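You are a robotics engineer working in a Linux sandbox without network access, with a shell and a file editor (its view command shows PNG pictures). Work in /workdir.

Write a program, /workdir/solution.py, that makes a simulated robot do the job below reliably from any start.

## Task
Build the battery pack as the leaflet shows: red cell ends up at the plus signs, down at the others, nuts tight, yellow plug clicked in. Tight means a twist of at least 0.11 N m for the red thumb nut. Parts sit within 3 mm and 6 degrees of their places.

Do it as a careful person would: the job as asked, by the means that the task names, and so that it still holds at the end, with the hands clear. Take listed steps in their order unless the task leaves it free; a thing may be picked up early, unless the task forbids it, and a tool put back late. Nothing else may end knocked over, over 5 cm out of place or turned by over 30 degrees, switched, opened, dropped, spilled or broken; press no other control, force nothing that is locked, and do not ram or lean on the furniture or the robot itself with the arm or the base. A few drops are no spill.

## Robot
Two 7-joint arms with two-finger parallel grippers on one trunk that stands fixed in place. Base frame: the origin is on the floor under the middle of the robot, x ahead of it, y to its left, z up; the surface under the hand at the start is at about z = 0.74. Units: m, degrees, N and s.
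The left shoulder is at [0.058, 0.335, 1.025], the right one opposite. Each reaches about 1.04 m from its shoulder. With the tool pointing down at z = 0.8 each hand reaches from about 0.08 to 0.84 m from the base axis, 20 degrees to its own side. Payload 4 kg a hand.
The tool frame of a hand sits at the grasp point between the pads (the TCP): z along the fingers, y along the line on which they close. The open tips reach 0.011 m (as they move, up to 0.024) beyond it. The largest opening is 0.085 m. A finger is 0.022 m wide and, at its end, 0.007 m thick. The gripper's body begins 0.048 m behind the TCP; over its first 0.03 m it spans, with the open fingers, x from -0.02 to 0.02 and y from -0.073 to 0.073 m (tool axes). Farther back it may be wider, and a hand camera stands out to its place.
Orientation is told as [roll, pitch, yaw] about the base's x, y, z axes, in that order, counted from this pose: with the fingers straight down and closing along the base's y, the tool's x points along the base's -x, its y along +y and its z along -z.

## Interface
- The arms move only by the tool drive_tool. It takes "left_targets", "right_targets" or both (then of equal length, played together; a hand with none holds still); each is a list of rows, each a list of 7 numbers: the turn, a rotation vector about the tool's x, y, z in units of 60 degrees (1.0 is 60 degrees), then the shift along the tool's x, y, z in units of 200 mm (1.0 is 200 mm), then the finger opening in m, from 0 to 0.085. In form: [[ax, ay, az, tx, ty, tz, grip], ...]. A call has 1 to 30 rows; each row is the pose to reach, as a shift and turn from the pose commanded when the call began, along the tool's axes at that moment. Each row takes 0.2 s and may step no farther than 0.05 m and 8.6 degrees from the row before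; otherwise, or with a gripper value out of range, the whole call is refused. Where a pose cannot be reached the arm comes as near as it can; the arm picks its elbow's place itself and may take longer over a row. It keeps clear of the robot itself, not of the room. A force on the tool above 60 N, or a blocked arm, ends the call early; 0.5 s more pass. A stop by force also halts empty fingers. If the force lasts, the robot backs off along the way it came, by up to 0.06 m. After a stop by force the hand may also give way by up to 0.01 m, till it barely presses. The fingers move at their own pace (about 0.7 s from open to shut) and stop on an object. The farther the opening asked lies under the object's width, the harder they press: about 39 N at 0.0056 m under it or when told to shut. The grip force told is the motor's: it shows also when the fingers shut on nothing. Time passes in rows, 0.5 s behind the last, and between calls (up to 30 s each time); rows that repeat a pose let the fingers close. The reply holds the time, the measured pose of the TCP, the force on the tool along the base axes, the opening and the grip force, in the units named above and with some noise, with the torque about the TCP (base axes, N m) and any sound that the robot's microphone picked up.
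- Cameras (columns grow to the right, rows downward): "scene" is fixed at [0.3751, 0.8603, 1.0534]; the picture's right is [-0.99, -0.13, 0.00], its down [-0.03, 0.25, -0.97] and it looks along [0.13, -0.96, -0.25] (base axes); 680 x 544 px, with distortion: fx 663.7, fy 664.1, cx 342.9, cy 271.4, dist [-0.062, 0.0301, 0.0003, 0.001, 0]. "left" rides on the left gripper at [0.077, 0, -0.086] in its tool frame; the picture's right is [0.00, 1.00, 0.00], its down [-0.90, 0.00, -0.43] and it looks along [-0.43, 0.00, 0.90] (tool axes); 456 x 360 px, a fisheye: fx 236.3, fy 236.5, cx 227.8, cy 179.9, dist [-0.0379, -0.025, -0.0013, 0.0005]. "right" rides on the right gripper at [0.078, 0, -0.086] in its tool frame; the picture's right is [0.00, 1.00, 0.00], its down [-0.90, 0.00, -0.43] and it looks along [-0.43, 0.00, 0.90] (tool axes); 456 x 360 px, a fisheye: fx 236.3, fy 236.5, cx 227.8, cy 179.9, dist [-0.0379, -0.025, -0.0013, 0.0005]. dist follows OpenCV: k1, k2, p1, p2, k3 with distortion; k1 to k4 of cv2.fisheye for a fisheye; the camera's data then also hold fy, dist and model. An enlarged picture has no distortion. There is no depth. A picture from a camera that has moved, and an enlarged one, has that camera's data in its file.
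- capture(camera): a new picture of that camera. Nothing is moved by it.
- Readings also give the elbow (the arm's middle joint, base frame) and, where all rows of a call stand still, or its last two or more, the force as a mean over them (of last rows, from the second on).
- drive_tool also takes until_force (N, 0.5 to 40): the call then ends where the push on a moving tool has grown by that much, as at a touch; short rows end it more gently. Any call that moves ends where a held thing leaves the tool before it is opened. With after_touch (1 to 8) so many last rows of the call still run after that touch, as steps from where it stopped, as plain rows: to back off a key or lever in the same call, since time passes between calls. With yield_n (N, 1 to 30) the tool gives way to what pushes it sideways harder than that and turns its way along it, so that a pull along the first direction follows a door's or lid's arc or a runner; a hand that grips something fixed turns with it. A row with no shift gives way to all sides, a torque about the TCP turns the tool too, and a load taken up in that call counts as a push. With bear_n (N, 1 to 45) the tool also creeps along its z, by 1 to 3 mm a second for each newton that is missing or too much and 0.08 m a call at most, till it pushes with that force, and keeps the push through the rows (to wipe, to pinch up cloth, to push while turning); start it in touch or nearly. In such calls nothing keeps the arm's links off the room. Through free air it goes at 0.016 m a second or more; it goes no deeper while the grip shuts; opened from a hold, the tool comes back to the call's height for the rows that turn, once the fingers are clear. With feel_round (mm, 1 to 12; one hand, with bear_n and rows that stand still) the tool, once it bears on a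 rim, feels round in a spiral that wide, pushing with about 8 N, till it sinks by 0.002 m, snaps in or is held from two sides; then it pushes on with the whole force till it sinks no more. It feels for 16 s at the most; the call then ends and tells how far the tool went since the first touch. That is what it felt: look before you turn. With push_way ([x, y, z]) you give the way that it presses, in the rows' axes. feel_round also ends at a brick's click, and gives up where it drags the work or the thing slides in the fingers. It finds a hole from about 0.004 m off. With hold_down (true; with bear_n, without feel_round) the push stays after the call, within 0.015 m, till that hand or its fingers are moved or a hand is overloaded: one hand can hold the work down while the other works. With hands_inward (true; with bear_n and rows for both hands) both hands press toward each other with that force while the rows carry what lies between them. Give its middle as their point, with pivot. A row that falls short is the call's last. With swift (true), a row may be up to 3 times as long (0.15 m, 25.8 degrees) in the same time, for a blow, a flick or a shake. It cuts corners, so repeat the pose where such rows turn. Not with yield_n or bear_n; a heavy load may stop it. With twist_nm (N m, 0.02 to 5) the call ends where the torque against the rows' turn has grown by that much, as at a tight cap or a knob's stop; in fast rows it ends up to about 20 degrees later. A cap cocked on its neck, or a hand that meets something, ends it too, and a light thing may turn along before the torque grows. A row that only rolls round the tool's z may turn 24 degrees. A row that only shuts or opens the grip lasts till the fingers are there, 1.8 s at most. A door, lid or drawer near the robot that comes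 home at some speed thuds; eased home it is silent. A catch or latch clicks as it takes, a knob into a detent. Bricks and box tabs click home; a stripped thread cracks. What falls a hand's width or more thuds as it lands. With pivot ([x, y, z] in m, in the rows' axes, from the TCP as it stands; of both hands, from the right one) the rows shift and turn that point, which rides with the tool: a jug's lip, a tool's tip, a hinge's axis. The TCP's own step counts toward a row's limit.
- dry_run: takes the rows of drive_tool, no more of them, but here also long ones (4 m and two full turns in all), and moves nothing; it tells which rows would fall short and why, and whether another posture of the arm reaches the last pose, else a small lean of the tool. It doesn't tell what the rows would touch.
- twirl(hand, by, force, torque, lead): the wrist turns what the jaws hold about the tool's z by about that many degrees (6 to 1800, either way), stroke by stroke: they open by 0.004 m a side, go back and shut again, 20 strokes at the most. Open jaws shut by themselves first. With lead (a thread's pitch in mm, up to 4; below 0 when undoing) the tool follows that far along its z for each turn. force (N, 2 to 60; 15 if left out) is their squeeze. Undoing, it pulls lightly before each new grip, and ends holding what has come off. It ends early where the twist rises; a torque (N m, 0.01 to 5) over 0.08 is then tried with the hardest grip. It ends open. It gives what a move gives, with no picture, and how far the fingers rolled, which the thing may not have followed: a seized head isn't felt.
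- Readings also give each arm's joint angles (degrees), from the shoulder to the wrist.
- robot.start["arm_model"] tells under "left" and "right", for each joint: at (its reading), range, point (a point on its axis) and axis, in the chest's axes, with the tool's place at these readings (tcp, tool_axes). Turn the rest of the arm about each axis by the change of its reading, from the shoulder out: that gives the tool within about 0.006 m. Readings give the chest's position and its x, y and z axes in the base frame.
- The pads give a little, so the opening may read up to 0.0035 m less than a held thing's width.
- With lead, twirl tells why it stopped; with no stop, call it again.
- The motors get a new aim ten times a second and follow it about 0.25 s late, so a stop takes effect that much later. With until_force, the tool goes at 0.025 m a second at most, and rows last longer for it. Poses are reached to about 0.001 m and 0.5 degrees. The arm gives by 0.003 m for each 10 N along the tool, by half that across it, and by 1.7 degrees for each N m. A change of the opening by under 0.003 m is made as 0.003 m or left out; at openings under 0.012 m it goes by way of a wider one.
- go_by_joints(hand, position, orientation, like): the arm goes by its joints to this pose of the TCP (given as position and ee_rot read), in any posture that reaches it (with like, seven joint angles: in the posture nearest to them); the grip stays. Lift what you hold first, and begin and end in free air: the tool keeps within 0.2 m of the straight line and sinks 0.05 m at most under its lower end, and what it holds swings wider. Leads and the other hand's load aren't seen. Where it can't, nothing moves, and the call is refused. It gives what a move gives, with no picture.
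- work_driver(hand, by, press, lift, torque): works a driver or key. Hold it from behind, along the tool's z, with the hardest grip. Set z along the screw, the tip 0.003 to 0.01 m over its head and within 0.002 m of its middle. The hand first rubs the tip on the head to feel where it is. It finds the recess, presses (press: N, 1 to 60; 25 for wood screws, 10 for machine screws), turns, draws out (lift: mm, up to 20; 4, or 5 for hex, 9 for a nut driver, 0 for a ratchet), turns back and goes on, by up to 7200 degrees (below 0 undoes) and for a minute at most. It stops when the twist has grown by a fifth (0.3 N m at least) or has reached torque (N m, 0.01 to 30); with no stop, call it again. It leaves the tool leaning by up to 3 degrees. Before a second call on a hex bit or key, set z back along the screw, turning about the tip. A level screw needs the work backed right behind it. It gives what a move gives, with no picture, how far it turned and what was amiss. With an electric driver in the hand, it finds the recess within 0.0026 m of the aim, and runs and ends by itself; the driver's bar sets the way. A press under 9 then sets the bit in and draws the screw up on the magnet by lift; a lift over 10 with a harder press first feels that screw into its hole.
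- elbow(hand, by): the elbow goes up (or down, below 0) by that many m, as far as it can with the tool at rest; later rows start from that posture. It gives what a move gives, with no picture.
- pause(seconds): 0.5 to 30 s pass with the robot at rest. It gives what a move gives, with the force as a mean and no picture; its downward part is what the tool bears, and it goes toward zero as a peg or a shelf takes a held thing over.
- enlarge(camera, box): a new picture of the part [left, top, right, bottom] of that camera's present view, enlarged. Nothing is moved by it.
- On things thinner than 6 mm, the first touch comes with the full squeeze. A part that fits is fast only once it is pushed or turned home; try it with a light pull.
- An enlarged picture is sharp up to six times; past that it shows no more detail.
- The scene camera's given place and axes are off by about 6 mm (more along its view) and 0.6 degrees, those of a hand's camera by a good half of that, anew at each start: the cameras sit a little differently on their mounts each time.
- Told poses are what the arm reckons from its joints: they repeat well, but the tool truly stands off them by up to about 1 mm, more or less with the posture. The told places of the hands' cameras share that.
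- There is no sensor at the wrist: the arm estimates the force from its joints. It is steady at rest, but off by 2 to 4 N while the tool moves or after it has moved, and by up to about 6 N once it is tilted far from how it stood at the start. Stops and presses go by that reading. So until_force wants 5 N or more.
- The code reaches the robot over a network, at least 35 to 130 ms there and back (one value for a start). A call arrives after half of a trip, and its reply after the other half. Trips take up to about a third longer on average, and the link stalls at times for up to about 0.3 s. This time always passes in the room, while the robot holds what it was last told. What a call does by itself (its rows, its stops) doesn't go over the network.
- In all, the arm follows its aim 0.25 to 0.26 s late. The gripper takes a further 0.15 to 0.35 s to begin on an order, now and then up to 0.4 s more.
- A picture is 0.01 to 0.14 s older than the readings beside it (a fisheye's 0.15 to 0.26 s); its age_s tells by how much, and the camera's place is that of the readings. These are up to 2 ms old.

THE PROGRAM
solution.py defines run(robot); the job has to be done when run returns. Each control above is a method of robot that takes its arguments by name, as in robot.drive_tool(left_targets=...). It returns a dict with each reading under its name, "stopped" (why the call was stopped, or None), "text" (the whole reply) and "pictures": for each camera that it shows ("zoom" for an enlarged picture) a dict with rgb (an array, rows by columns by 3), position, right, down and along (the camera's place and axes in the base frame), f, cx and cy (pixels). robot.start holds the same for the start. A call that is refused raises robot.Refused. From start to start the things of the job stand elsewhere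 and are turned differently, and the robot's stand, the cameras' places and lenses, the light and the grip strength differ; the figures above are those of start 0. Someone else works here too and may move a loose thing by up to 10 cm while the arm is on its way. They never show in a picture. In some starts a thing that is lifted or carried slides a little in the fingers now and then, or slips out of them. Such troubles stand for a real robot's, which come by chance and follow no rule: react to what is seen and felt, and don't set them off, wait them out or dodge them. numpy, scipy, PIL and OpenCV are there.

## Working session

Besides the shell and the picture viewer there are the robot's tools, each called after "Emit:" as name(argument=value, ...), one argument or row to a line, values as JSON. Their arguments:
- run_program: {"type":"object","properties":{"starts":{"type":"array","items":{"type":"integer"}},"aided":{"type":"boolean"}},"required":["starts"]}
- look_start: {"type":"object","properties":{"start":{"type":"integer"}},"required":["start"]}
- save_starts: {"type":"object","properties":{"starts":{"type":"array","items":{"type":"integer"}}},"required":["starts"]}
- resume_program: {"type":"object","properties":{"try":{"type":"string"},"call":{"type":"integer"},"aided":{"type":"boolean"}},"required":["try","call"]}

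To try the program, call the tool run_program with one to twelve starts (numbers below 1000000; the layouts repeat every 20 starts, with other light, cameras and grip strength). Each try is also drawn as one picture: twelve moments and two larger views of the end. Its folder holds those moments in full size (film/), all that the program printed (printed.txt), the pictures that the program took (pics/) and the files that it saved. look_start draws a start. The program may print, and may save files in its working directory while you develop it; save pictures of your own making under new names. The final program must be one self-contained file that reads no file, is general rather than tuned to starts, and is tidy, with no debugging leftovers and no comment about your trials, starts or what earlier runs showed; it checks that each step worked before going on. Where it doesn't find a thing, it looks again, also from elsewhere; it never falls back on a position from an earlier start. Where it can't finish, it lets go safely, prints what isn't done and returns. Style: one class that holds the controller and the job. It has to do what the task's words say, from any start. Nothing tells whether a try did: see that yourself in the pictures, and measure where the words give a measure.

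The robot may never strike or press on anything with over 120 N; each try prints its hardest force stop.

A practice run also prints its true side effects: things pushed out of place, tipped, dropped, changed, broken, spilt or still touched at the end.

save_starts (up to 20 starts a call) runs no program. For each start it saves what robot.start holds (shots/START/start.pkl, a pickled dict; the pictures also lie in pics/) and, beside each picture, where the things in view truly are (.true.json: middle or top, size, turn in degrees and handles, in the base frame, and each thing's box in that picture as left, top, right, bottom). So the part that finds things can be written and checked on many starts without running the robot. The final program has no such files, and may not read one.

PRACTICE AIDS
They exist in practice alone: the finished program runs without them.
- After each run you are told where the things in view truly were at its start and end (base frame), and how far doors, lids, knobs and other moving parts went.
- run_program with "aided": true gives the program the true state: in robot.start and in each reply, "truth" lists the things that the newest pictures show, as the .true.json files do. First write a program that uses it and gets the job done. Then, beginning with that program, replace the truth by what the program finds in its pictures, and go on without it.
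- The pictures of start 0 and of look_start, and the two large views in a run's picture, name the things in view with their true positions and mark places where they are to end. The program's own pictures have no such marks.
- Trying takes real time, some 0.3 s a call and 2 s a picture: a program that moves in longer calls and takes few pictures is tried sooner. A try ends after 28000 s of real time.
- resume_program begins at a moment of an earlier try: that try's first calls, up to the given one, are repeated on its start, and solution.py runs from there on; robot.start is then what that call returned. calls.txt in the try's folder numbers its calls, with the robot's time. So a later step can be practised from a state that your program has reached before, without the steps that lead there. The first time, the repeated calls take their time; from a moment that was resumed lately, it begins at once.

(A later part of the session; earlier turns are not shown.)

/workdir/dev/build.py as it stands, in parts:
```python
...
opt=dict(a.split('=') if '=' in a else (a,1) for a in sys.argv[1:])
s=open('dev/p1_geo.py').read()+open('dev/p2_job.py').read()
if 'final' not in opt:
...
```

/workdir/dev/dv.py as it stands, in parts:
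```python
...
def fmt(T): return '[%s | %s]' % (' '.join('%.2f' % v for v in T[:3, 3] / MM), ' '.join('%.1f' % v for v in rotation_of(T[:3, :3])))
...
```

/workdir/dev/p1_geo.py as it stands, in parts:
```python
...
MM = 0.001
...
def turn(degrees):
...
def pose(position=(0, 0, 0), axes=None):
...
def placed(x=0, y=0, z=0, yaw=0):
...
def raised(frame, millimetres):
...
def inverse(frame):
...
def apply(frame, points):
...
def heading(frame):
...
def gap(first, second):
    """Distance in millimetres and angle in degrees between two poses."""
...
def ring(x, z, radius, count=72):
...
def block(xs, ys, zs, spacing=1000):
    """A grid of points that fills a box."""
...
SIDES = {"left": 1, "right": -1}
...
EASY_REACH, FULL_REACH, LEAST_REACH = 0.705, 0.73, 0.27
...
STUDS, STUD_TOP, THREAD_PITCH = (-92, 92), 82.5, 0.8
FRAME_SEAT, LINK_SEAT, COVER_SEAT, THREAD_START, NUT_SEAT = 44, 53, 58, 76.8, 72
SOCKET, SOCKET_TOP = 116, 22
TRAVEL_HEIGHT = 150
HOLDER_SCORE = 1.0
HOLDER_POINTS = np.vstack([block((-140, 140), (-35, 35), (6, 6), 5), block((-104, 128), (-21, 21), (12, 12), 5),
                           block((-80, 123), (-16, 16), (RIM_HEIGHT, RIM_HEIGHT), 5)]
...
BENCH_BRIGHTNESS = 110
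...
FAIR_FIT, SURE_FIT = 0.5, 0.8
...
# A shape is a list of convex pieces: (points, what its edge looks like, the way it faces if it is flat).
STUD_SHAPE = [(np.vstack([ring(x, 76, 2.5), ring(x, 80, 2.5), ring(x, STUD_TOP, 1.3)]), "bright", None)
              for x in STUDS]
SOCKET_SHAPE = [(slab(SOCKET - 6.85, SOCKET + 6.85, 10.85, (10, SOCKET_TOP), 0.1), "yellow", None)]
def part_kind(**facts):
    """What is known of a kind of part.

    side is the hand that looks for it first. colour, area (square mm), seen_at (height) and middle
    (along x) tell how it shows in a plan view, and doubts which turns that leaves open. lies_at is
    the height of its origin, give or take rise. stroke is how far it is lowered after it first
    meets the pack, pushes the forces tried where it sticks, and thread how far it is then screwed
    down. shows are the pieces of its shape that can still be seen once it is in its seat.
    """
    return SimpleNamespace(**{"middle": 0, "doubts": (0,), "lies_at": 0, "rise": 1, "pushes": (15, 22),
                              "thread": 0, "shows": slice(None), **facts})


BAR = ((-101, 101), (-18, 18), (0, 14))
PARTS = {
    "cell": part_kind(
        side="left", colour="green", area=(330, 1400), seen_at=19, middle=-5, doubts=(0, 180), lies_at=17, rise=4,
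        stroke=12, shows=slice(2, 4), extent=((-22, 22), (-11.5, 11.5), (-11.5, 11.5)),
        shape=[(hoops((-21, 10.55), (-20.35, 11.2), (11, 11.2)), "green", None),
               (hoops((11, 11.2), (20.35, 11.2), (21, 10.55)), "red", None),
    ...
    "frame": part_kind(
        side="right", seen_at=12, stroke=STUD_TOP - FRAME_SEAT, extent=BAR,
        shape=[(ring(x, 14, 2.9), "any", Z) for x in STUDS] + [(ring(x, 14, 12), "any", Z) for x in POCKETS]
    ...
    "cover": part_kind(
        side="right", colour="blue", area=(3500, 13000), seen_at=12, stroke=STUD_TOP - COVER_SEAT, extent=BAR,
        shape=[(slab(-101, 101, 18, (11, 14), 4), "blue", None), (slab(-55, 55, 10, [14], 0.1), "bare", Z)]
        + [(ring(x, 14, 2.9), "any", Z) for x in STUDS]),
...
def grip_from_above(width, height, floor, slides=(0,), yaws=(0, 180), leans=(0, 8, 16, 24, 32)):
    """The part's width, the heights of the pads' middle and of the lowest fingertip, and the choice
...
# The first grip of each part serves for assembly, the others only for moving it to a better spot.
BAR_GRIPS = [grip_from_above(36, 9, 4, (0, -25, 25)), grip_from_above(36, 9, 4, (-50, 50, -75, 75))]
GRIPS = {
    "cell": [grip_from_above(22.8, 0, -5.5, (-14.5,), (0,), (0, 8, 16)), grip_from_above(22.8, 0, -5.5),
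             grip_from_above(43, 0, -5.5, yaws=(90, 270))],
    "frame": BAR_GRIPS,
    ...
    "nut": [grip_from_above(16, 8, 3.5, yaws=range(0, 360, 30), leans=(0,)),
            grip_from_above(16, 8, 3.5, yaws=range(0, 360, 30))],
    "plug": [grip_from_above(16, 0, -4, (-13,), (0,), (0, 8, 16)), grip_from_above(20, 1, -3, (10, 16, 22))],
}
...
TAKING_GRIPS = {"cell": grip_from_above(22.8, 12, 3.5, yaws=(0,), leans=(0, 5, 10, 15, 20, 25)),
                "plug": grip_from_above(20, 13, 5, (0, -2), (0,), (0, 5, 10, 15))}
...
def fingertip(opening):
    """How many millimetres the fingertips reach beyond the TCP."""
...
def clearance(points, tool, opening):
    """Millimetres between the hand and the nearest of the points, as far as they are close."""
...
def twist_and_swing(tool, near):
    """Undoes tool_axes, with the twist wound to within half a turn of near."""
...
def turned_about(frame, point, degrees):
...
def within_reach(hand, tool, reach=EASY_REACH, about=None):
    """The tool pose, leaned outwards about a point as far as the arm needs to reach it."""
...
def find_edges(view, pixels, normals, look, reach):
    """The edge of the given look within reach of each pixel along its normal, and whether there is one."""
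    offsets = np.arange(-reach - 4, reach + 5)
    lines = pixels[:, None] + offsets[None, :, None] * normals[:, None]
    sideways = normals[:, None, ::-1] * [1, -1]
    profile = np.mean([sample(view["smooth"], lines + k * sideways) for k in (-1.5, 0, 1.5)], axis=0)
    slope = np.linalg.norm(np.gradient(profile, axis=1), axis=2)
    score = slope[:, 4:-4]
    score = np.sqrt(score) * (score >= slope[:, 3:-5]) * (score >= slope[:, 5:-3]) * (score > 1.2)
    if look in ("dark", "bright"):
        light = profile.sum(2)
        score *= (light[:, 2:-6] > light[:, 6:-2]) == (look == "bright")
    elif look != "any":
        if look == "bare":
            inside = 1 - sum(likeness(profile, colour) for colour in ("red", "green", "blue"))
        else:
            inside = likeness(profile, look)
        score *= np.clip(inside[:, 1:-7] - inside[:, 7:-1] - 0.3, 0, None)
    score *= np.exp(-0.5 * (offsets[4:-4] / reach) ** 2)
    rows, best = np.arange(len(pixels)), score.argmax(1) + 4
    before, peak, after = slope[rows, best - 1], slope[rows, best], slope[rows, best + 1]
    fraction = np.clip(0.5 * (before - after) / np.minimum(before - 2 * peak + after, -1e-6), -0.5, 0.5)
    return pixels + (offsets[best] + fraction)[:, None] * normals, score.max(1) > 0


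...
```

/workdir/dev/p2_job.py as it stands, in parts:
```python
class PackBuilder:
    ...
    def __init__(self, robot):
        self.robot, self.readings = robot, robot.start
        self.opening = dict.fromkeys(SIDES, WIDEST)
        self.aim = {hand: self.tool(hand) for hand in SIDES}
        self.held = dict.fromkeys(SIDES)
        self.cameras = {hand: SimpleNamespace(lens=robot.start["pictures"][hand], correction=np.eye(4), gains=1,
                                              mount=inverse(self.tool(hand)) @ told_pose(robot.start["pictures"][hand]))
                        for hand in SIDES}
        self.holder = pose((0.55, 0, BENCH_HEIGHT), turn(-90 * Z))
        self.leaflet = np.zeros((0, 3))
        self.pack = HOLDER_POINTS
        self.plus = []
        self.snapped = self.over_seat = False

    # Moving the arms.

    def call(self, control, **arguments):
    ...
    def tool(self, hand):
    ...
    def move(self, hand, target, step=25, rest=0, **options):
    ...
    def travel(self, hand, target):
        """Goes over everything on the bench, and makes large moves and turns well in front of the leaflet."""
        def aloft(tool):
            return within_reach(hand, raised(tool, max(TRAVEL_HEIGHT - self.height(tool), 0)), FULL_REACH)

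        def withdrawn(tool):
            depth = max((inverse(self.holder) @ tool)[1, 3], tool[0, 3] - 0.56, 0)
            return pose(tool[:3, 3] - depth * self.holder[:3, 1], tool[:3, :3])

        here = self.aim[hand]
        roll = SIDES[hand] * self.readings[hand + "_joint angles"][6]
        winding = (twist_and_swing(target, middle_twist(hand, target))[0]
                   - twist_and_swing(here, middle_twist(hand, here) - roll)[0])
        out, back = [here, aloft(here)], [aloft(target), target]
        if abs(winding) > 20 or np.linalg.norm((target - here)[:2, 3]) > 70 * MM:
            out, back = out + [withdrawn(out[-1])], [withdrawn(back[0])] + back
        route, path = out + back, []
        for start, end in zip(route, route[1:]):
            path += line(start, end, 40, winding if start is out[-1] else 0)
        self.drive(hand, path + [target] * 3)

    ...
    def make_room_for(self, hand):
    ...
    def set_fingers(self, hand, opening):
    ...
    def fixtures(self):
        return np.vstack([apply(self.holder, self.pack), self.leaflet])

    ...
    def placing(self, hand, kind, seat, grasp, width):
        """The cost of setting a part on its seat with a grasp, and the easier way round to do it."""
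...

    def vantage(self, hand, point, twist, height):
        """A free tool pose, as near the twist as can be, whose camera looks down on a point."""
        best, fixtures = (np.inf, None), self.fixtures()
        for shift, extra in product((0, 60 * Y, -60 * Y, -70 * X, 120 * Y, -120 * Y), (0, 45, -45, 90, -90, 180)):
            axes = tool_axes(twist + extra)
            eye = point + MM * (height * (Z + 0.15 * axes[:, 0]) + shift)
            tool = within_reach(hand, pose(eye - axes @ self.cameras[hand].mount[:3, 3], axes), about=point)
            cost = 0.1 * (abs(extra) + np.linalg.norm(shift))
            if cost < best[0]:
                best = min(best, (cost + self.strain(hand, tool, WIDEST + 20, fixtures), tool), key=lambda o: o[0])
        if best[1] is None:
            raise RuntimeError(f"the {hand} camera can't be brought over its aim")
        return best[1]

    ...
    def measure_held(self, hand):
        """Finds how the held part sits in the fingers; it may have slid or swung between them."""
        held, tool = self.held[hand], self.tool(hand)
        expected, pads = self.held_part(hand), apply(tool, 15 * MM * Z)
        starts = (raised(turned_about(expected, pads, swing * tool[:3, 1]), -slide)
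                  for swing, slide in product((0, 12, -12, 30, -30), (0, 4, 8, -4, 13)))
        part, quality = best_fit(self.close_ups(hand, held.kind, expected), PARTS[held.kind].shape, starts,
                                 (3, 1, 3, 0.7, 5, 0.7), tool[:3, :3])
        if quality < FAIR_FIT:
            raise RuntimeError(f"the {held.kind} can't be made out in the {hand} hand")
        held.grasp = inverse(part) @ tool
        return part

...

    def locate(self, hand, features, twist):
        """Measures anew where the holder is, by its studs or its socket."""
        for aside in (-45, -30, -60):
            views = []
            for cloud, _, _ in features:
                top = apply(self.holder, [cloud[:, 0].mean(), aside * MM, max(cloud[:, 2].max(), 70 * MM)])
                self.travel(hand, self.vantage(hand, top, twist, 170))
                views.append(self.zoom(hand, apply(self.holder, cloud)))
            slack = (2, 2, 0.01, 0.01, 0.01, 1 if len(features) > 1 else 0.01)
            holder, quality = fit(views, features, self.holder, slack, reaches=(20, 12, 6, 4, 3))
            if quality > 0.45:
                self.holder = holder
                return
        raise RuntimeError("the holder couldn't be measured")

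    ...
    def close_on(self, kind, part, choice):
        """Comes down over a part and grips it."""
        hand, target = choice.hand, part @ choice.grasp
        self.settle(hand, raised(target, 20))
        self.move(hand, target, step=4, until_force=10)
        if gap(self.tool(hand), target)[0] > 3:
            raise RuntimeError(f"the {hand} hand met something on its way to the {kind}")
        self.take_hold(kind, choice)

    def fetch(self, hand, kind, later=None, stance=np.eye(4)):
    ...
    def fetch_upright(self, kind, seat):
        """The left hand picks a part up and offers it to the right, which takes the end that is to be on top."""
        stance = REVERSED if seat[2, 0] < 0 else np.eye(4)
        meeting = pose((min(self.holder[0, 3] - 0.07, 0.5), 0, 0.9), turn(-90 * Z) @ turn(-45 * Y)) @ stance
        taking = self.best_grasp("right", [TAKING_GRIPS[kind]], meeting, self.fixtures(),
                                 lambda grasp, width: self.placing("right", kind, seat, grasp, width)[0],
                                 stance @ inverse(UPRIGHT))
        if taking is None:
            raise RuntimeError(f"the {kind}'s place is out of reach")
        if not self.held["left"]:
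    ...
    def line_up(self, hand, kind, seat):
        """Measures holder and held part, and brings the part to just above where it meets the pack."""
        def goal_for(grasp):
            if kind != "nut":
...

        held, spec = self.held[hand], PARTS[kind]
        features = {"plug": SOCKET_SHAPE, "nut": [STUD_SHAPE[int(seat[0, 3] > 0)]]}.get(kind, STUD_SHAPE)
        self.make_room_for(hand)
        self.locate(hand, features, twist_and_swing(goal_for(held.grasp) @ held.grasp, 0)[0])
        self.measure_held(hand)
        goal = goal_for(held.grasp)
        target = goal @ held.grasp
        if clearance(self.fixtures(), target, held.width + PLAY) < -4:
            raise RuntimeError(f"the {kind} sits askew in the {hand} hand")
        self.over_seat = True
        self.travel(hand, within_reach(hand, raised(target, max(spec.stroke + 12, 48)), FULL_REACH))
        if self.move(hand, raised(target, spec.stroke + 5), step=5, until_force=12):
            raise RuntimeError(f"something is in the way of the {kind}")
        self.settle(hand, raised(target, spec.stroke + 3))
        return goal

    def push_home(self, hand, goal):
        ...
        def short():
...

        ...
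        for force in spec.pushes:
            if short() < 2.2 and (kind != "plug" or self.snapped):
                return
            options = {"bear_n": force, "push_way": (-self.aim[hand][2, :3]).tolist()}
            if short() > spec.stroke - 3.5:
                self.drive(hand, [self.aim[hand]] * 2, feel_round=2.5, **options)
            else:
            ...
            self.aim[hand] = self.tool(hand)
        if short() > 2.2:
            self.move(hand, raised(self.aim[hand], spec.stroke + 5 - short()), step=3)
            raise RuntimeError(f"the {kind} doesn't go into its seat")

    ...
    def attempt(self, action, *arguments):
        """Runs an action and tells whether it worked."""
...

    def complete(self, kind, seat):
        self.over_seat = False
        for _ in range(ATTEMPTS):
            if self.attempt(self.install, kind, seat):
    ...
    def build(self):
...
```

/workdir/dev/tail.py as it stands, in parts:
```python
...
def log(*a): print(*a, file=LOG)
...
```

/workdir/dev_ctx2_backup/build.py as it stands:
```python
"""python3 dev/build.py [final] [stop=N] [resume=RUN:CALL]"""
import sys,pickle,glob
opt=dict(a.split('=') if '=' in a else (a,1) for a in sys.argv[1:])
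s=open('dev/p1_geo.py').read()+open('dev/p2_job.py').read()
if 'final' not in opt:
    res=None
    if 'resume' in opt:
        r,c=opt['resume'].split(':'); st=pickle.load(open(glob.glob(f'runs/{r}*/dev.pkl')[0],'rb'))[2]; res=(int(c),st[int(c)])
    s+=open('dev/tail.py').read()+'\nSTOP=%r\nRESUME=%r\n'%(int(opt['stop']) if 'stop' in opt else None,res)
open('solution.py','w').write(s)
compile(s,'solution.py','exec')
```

View /workdir/dev/m.png

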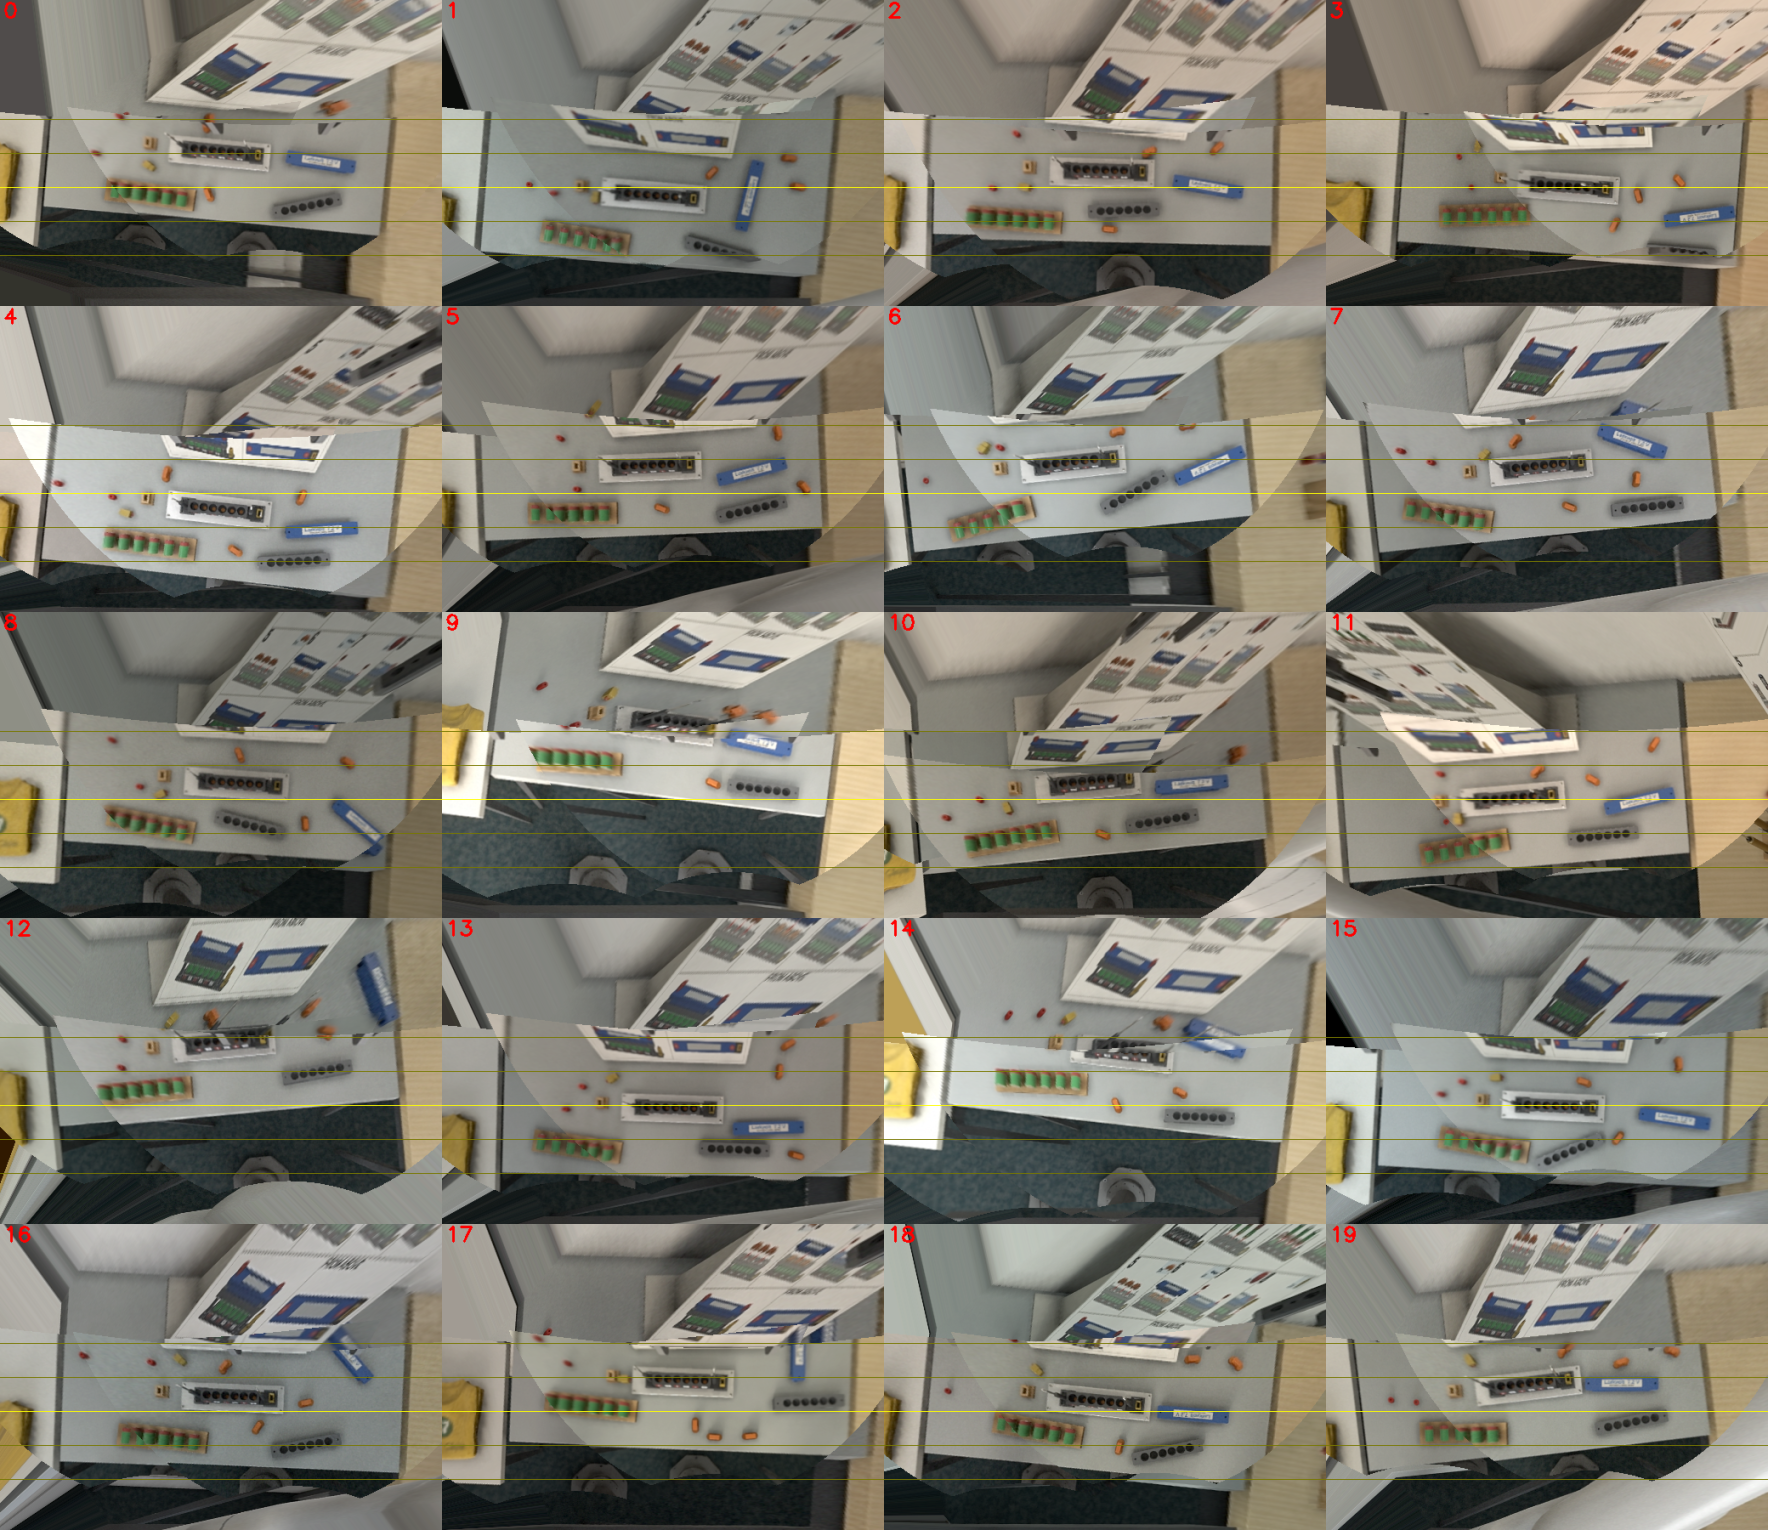

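```bash
cd /workdir && cp -r dev dev_ctx4_backup && rm -f dev_ctx4_backup/*.png dev_ctx4_backup/*.pkl && cat > dev/ed.py <<'EOF'
def edit(path,*pairs):
    s=open(path).read()
    for old,new in zip(pairs[::2],pairs[1::2]):
        assert s.count(old)==1,(s.count(old),old)
        s=s.replace(old,new)
    open(path,'w').write(s)
EOF
python3 - <<'EOF'
import sys; sys.path.insert(0,'dev')
from ed import edit
edit('dev/p1_geo.py',
"TRAVEL_HEIGHT = 150\n","TRAVEL_HEIGHT, LANE = 150, -85\n",
"block((-140, 140), (-35, 35), (6, 6), 5)","block((-146, 162), (-38, 38), (6, 6), 5)",
"ring(x, 76, 2.5), ring(x, 80, 2.5), ring(x, STUD_TOP, 1.3)","ring(x, 70.5, 2.5), ring(x, 81, 2.5), ring(x, STUD_TOP, 1.4)",
"""    slope = np.linalg.norm(np.gradient""","""    if look == "bright":
        profile = np.minimum(profile, BENCH_BRIGHTNESS)
    slope = np.linalg.norm(np.gradient""",
"stroke=STUD_TOP - FRAME_SEAT, extent=BAR,","stroke=STUD_TOP - FRAME_SEAT, lead_in=16, extent=BAR,",
"""stroke=STUD_TOP - COVER_SEAT, extent=BAR,
""","""stroke=STUD_TOP - COVER_SEAT, lead_in=16,
        extent=BAR,
""",
'''"thread": 0, "shows"''','''"lead_in": 3.5, "thread": 0, "shows"''',
"grip_from_above(36, 9, 4, (-50, 50, -75, 75))","grip_from_above(36, 11, 7, (0, -25, 25, -50, 50, -75, 75))",
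"""grip_from_above(22.8, 0, -5.5),
             grip_from_above(43, 0, -5.5, yaws""","""grip_from_above(22.8, 0, -4),
             grip_from_above(43, 0, -4, yaws""",
"grip_from_above(16, 8, 3.5, yaws=range(0, 360, 30))]","grip_from_above(16, 10, 7, yaws=range(0, 360, 30))]",
"grip_from_above(20, 1, -3, (10, 16, 22))","grip_from_above(20, 3, 1, (10, 16, 22))",
)
edit('dev/p2_job.py',
"""        self.snapped = self.over_seat = False
""","""        self.bumps = []
        self.snapped = self.over_seat = self.located = False
""",
'''        """Goes over everything on the bench, and makes large moves and turns well in front of the leaflet."""''',
'''        """Goes over everything on the bench, and makes large moves and turns well in front of the leaflet.

        Parts are carried along a lane between the holder and the bench's edge.
        """''',
"""            depth = max((inverse(self.holder) @ tool)[1, 3], tool[0, 3] - 0.56, 0)
""","""            across = (inverse(self.holder) @ tool)[1, 3]
            depth = across - LANE * MM if self.held[hand] else max(across, tool[0, 3] - 0.56, 0)
""",
"return np.vstack([apply(self.holder, self.pack), self.leaflet])","return np.vstack([apply(self.holder, self.pack), self.leaflet, *self.bumps])",
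'''    def locate(self, hand, features, twist):
        """Measures anew where the holder is, by its studs or its socket."""
        for aside in (-45, -30, -60):
''','''    def locate(self, hand, kind, seat):
        """Measures anew where the holder is, by its studs or its socket. It can shift a little in its nest."""
        features = {"plug": SOCKET_SHAPE, "nut": [STUD_SHAPE[int(seat[0, 3] > 0)]]}.get(kind, STUD_SHAPE)
        self.make_room_for(hand)
        for aside in (-38, -45, -55) if self.held[hand] else (0, -20, -35):
''',
"""                self.travel(hand, self.vantage(hand, top, twist, 170))
""","""                self.travel(hand, self.vantage(hand, top, 90 * SIDES[hand], 170, slant=0))
""",
"""            if quality > 0.45:
                self.holder = holder
""","""            if quality > FAIR_FIT:
                self.holder, self.located = holder, True
""",
"def vantage(self, hand, point, twist, height):","def vantage(self, hand, point, twist, height, slant=0.15):",
"(Z + 0.15 * axes[:, 0])","(Z + slant * axes[:, 0])",
"""        if gap(self.tool(hand), target)[0] > 3:
""","""        if gap(self.tool(hand), target)[0] > 3:
            outside, tip = self.opening[hand] / 2 + 6, fingertip(self.opening[hand])
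            self.bumps.append(apply(self.tool(hand), block((-8, 8), (-outside, outside), (tip, tip))))
""",
"meeting = pose((min(self.holder[0, 3] - 0.07, 0.5), 0, 0.9), turn(-90 * Z) @ turn(-45 * Y)) @ stance",
"meeting = self.holder @ placed(0, LANE, 135) @ pose(axes=turn(-45 * Y)) @ stance",
'''"""Measures holder and held part, and brings the part to just above where it meets the pack."""''',
'''"""Measures the held part in front of its seat, and brings it to just above where it meets the pack."""''',
"""        features = {"plug": SOCKET_SHAPE, "nut": [STUD_SHAPE[int(seat[0, 3] > 0)]]}.get(kind, STUD_SHAPE)
        self.make_room_for(hand)
        self.locate(hand, features, twist_and_swing(goal_for(held.grasp) @ held.grasp, 0)[0])
        self.measure_held(hand)
""","""        hover = max(spec.stroke + 14, 90 - seat[2, 3] / MM)
        self.make_room_for(hand)
        ahead = pose(LANE * MM * self.holder[:3, 1]) @ goal_for(held.grasp) @ held.grasp
        self.travel(hand, within_reach(hand, raised(ahead, hover), FULL_REACH))
        self.measure_held(hand)
""",
"""        self.over_seat = True
        self.travel(hand, within_reach(hand, raised(target, max(spec.stroke + 12, 48)), FULL_REACH))
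""","""        self.over_seat, self.located = True, False
        self.move(hand, pose(LANE * MM / 2 * self.holder[:3, 1]) @ raised(target, hover))
        self.move(hand, within_reach(hand, raised(target, hover), FULL_REACH))
""",
"""            if short() < 2.2 and (kind""","""            if short() < 2.8 and (kind""",
"if short() > spec.stroke - 3.5:","if short() > spec.stroke - spec.lead_in:",
"        if short() > 2.2:\n","        if short() > 2.8:\n",
"""        if quality < FAIR_FIT:
            return None, False
""","""        if quality < (0.7 if kind == "frame" else FAIR_FIT):
            return None, False
""",
"""            self.over_seat = False
            if not self.held[hand] and kind in""","""            self.over_seat = False
            if not self.located:
                self.locate(hand, kind, seat)
            if not self.held[hand] and kind in""",
"""    def complete(self, kind, seat):
        self.over_seat = False
""","""    def complete(self, kind, seat):
        self.over_seat, self.bumps = False, []
""",
)
EOF
cat > dev/exp_drop.py <<'EOF'

# forced drops (practice only) + truth log + torque ladder
import random
NAMES = {'cell': 'green cell', 'frame': 'grey cell frame', 'link': 'copper link', 'cover': 'blue pack cover', 'nut': 'red thumb nut', 'plug': 'yellow arming plug'}
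P_DROP, GO_ON, LADDER = 0.75, True, True
Dev0 = Dev
class Dev(Dev0):
    fuse = None; kind = None; known = set()
    def complete(s, kind, seat):
        s.kind = kind
        s.fuse = random.uniform(0, 115 if kind in TAKING_GRIPS else 36) if random.random() < P_DROP else None
        ok = super().complete(kind, seat); s.fuse = None
        if not ok: log('FAILED', kind); s.attempt(s.recover, True)
        return ok or GO_ON
    def tell(s, r):
        for t in r.get('truth') or []:
            key = (t['name'], *[round(c * 200) for c in t['centre']], round(t.get('tilt', 0) / 8))
            if key not in s.known and t['name'] == NAMES.get(s.kind):
                log('   TRUE', t['name'], (apply(inverse(s.holder), t['centre']) / MM).round(), 'yaw', round(t['yaw'] - heading(s.holder)), 'tilt', t.get('tilt'), t.get('foot_top_z'))
            s.known.add(key)
    def call(s, control, **a):
        h = 'left' if 'left_targets' in a else 'right'
        if control == 'drive_tool' and len(a) == 1 and s.held[h] and s.fuse is not None and not all(s.held.values()):
            rows = a[h + '_targets']
            if s.fuse < len(rows):
                k = int(s.fuse); s.fuse = None; rows = [list(r) for r in (rows + [rows[-1]] * 4)[:k + 4]]
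                for r in rows[k:]: r[6] = (s.held[h].width + 6) * MM
                where = inverse(s.holder) @ s.aim[h] @ pose(np.array(rows[k + 1][3:6]) * .2, turn(np.array(rows[k + 1][:3]) * 60)) @ inverse(s.held[h].grasp)
                log('DROP', s.held[h].kind, h, fmt(where), 'v', ((np.array(rows[k + 1][3:6]) - rows[k][3:6]) @ (s.holder[:3, :3].T @ s.aim[h][:3, :3]).T).round(2))
                super().call(control, **{h + '_targets': rows})
                r = super().call(control, **{h + '_targets': [[0] * 7] * 10})
                s.tell(super().call('capture', camera='scene')); s.views[s.n] = {'gains': 1, 'hands': []}
                return {**r, 'stopped': 'dropped'}
            s.fuse -= len(rows)
        r = super().call(control, **a); s.tell(r)
        return r
    def tighten(s, hand):
        super().tighten(hand)
        if LADDER and (inverse(s.holder) @ s.tool(hand))[0, 3] > 0:
            for tq in (0.12, 0.18, 0.25, 0.32, 0.4, 0.5, 0.65, 0.8):
                log('LADDER', tq); r = s.call('twirl', hand=hand, by=90, lead=THREAD_PITCH, torque=tq)
                if 'torque asked' not in (r['stopped'] or ''): break
            s.aim[hand] = s.tool(hand); s.set_fingers(hand, 30)
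ATTEMPTS = 3
EOF
python3 dev/fake.py 4 0.03 2>&1 | sort | uniq -c | sort -rn | grep -v "Trouble: the" | head -30; python3 dev/build.py exp=drop
```

```text
      4 The pack is built.
      2 Trouble: something is in the way of the link.
      1 seed 3 calls 540 x 0.563
      1 seed 2 calls 565 x 0.692
      1 seed 1 calls 577 x 0.544
      1 seed 0 calls 523 x 0.672
      1 Trouble: no link was found that can be picked up.
```

```bash
cd /workdir && python3 - <<'EOF'
import sys; sys.path.insert(0,'dev')
from ed import edit
s=open('dev/p2_job.py').read()
a=s.index("        def goal_for(grasp):"); b=s.index("        if clearance(self.fixtures(), target")
s=s[:a]+'''        held, spec = self.held[hand], PARTS[kind]
        if kind == "nut":
            goal = raised(self.holder @ seat, spec.thread)
            goal = turned_about(goal, goal[:3, 3], (120 * SIDES[hand] - twist_and_swing(goal @ held.grasp, 0)[0]) * Z)
            goal = within_reach(hand, goal @ held.grasp, FULL_REACH, goal[:3, 3]) @ inverse(held.grasp)
        else:
            goal = self.holder @ self.placing(hand, kind, seat, held.grasp, held.width)[1]
        hovering = raised(goal, max(spec.stroke + 14, 90 - seat[2, 3] / MM))
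        to_lane = LANE * MM * self.holder[:3, 1]
        self.make_room_for(hand)
        self.travel(hand, within_reach(hand, pose(to_lane) @ hovering @ held.grasp, FULL_REACH))
        self.measure_held(hand)
        target = goal @ held.grasp
'''+s[b:]
open('dev/p2_job.py','w').write(s)
edit('dev/p2_job.py',
"""        self.move(hand, pose(LANE * MM / 2 * self.holder[:3, 1]) @ raised(target, hover))
        self.move(hand, within_reach(hand, raised(target, hover), FULL_REACH))
""","""        self.move(hand, pose(0.6 * to_lane) @ hovering @ held.grasp)
        self.move(hand, within_reach(hand, hovering @ held.grasp, FULL_REACH))
""")
EOF
python3 dev/fake.py 2 0.03 2>&1 | sort | uniq -c | sort -rn | grep -v "Trouble: the" | head -30; python3 dev/build.py exp=drop
```

```text
      2 Trouble: something is in the way of the link.
      2 The pack is built.
      1 seed 1 calls 577 x 0.544
      1 seed 0 calls 523 x 0.672
```

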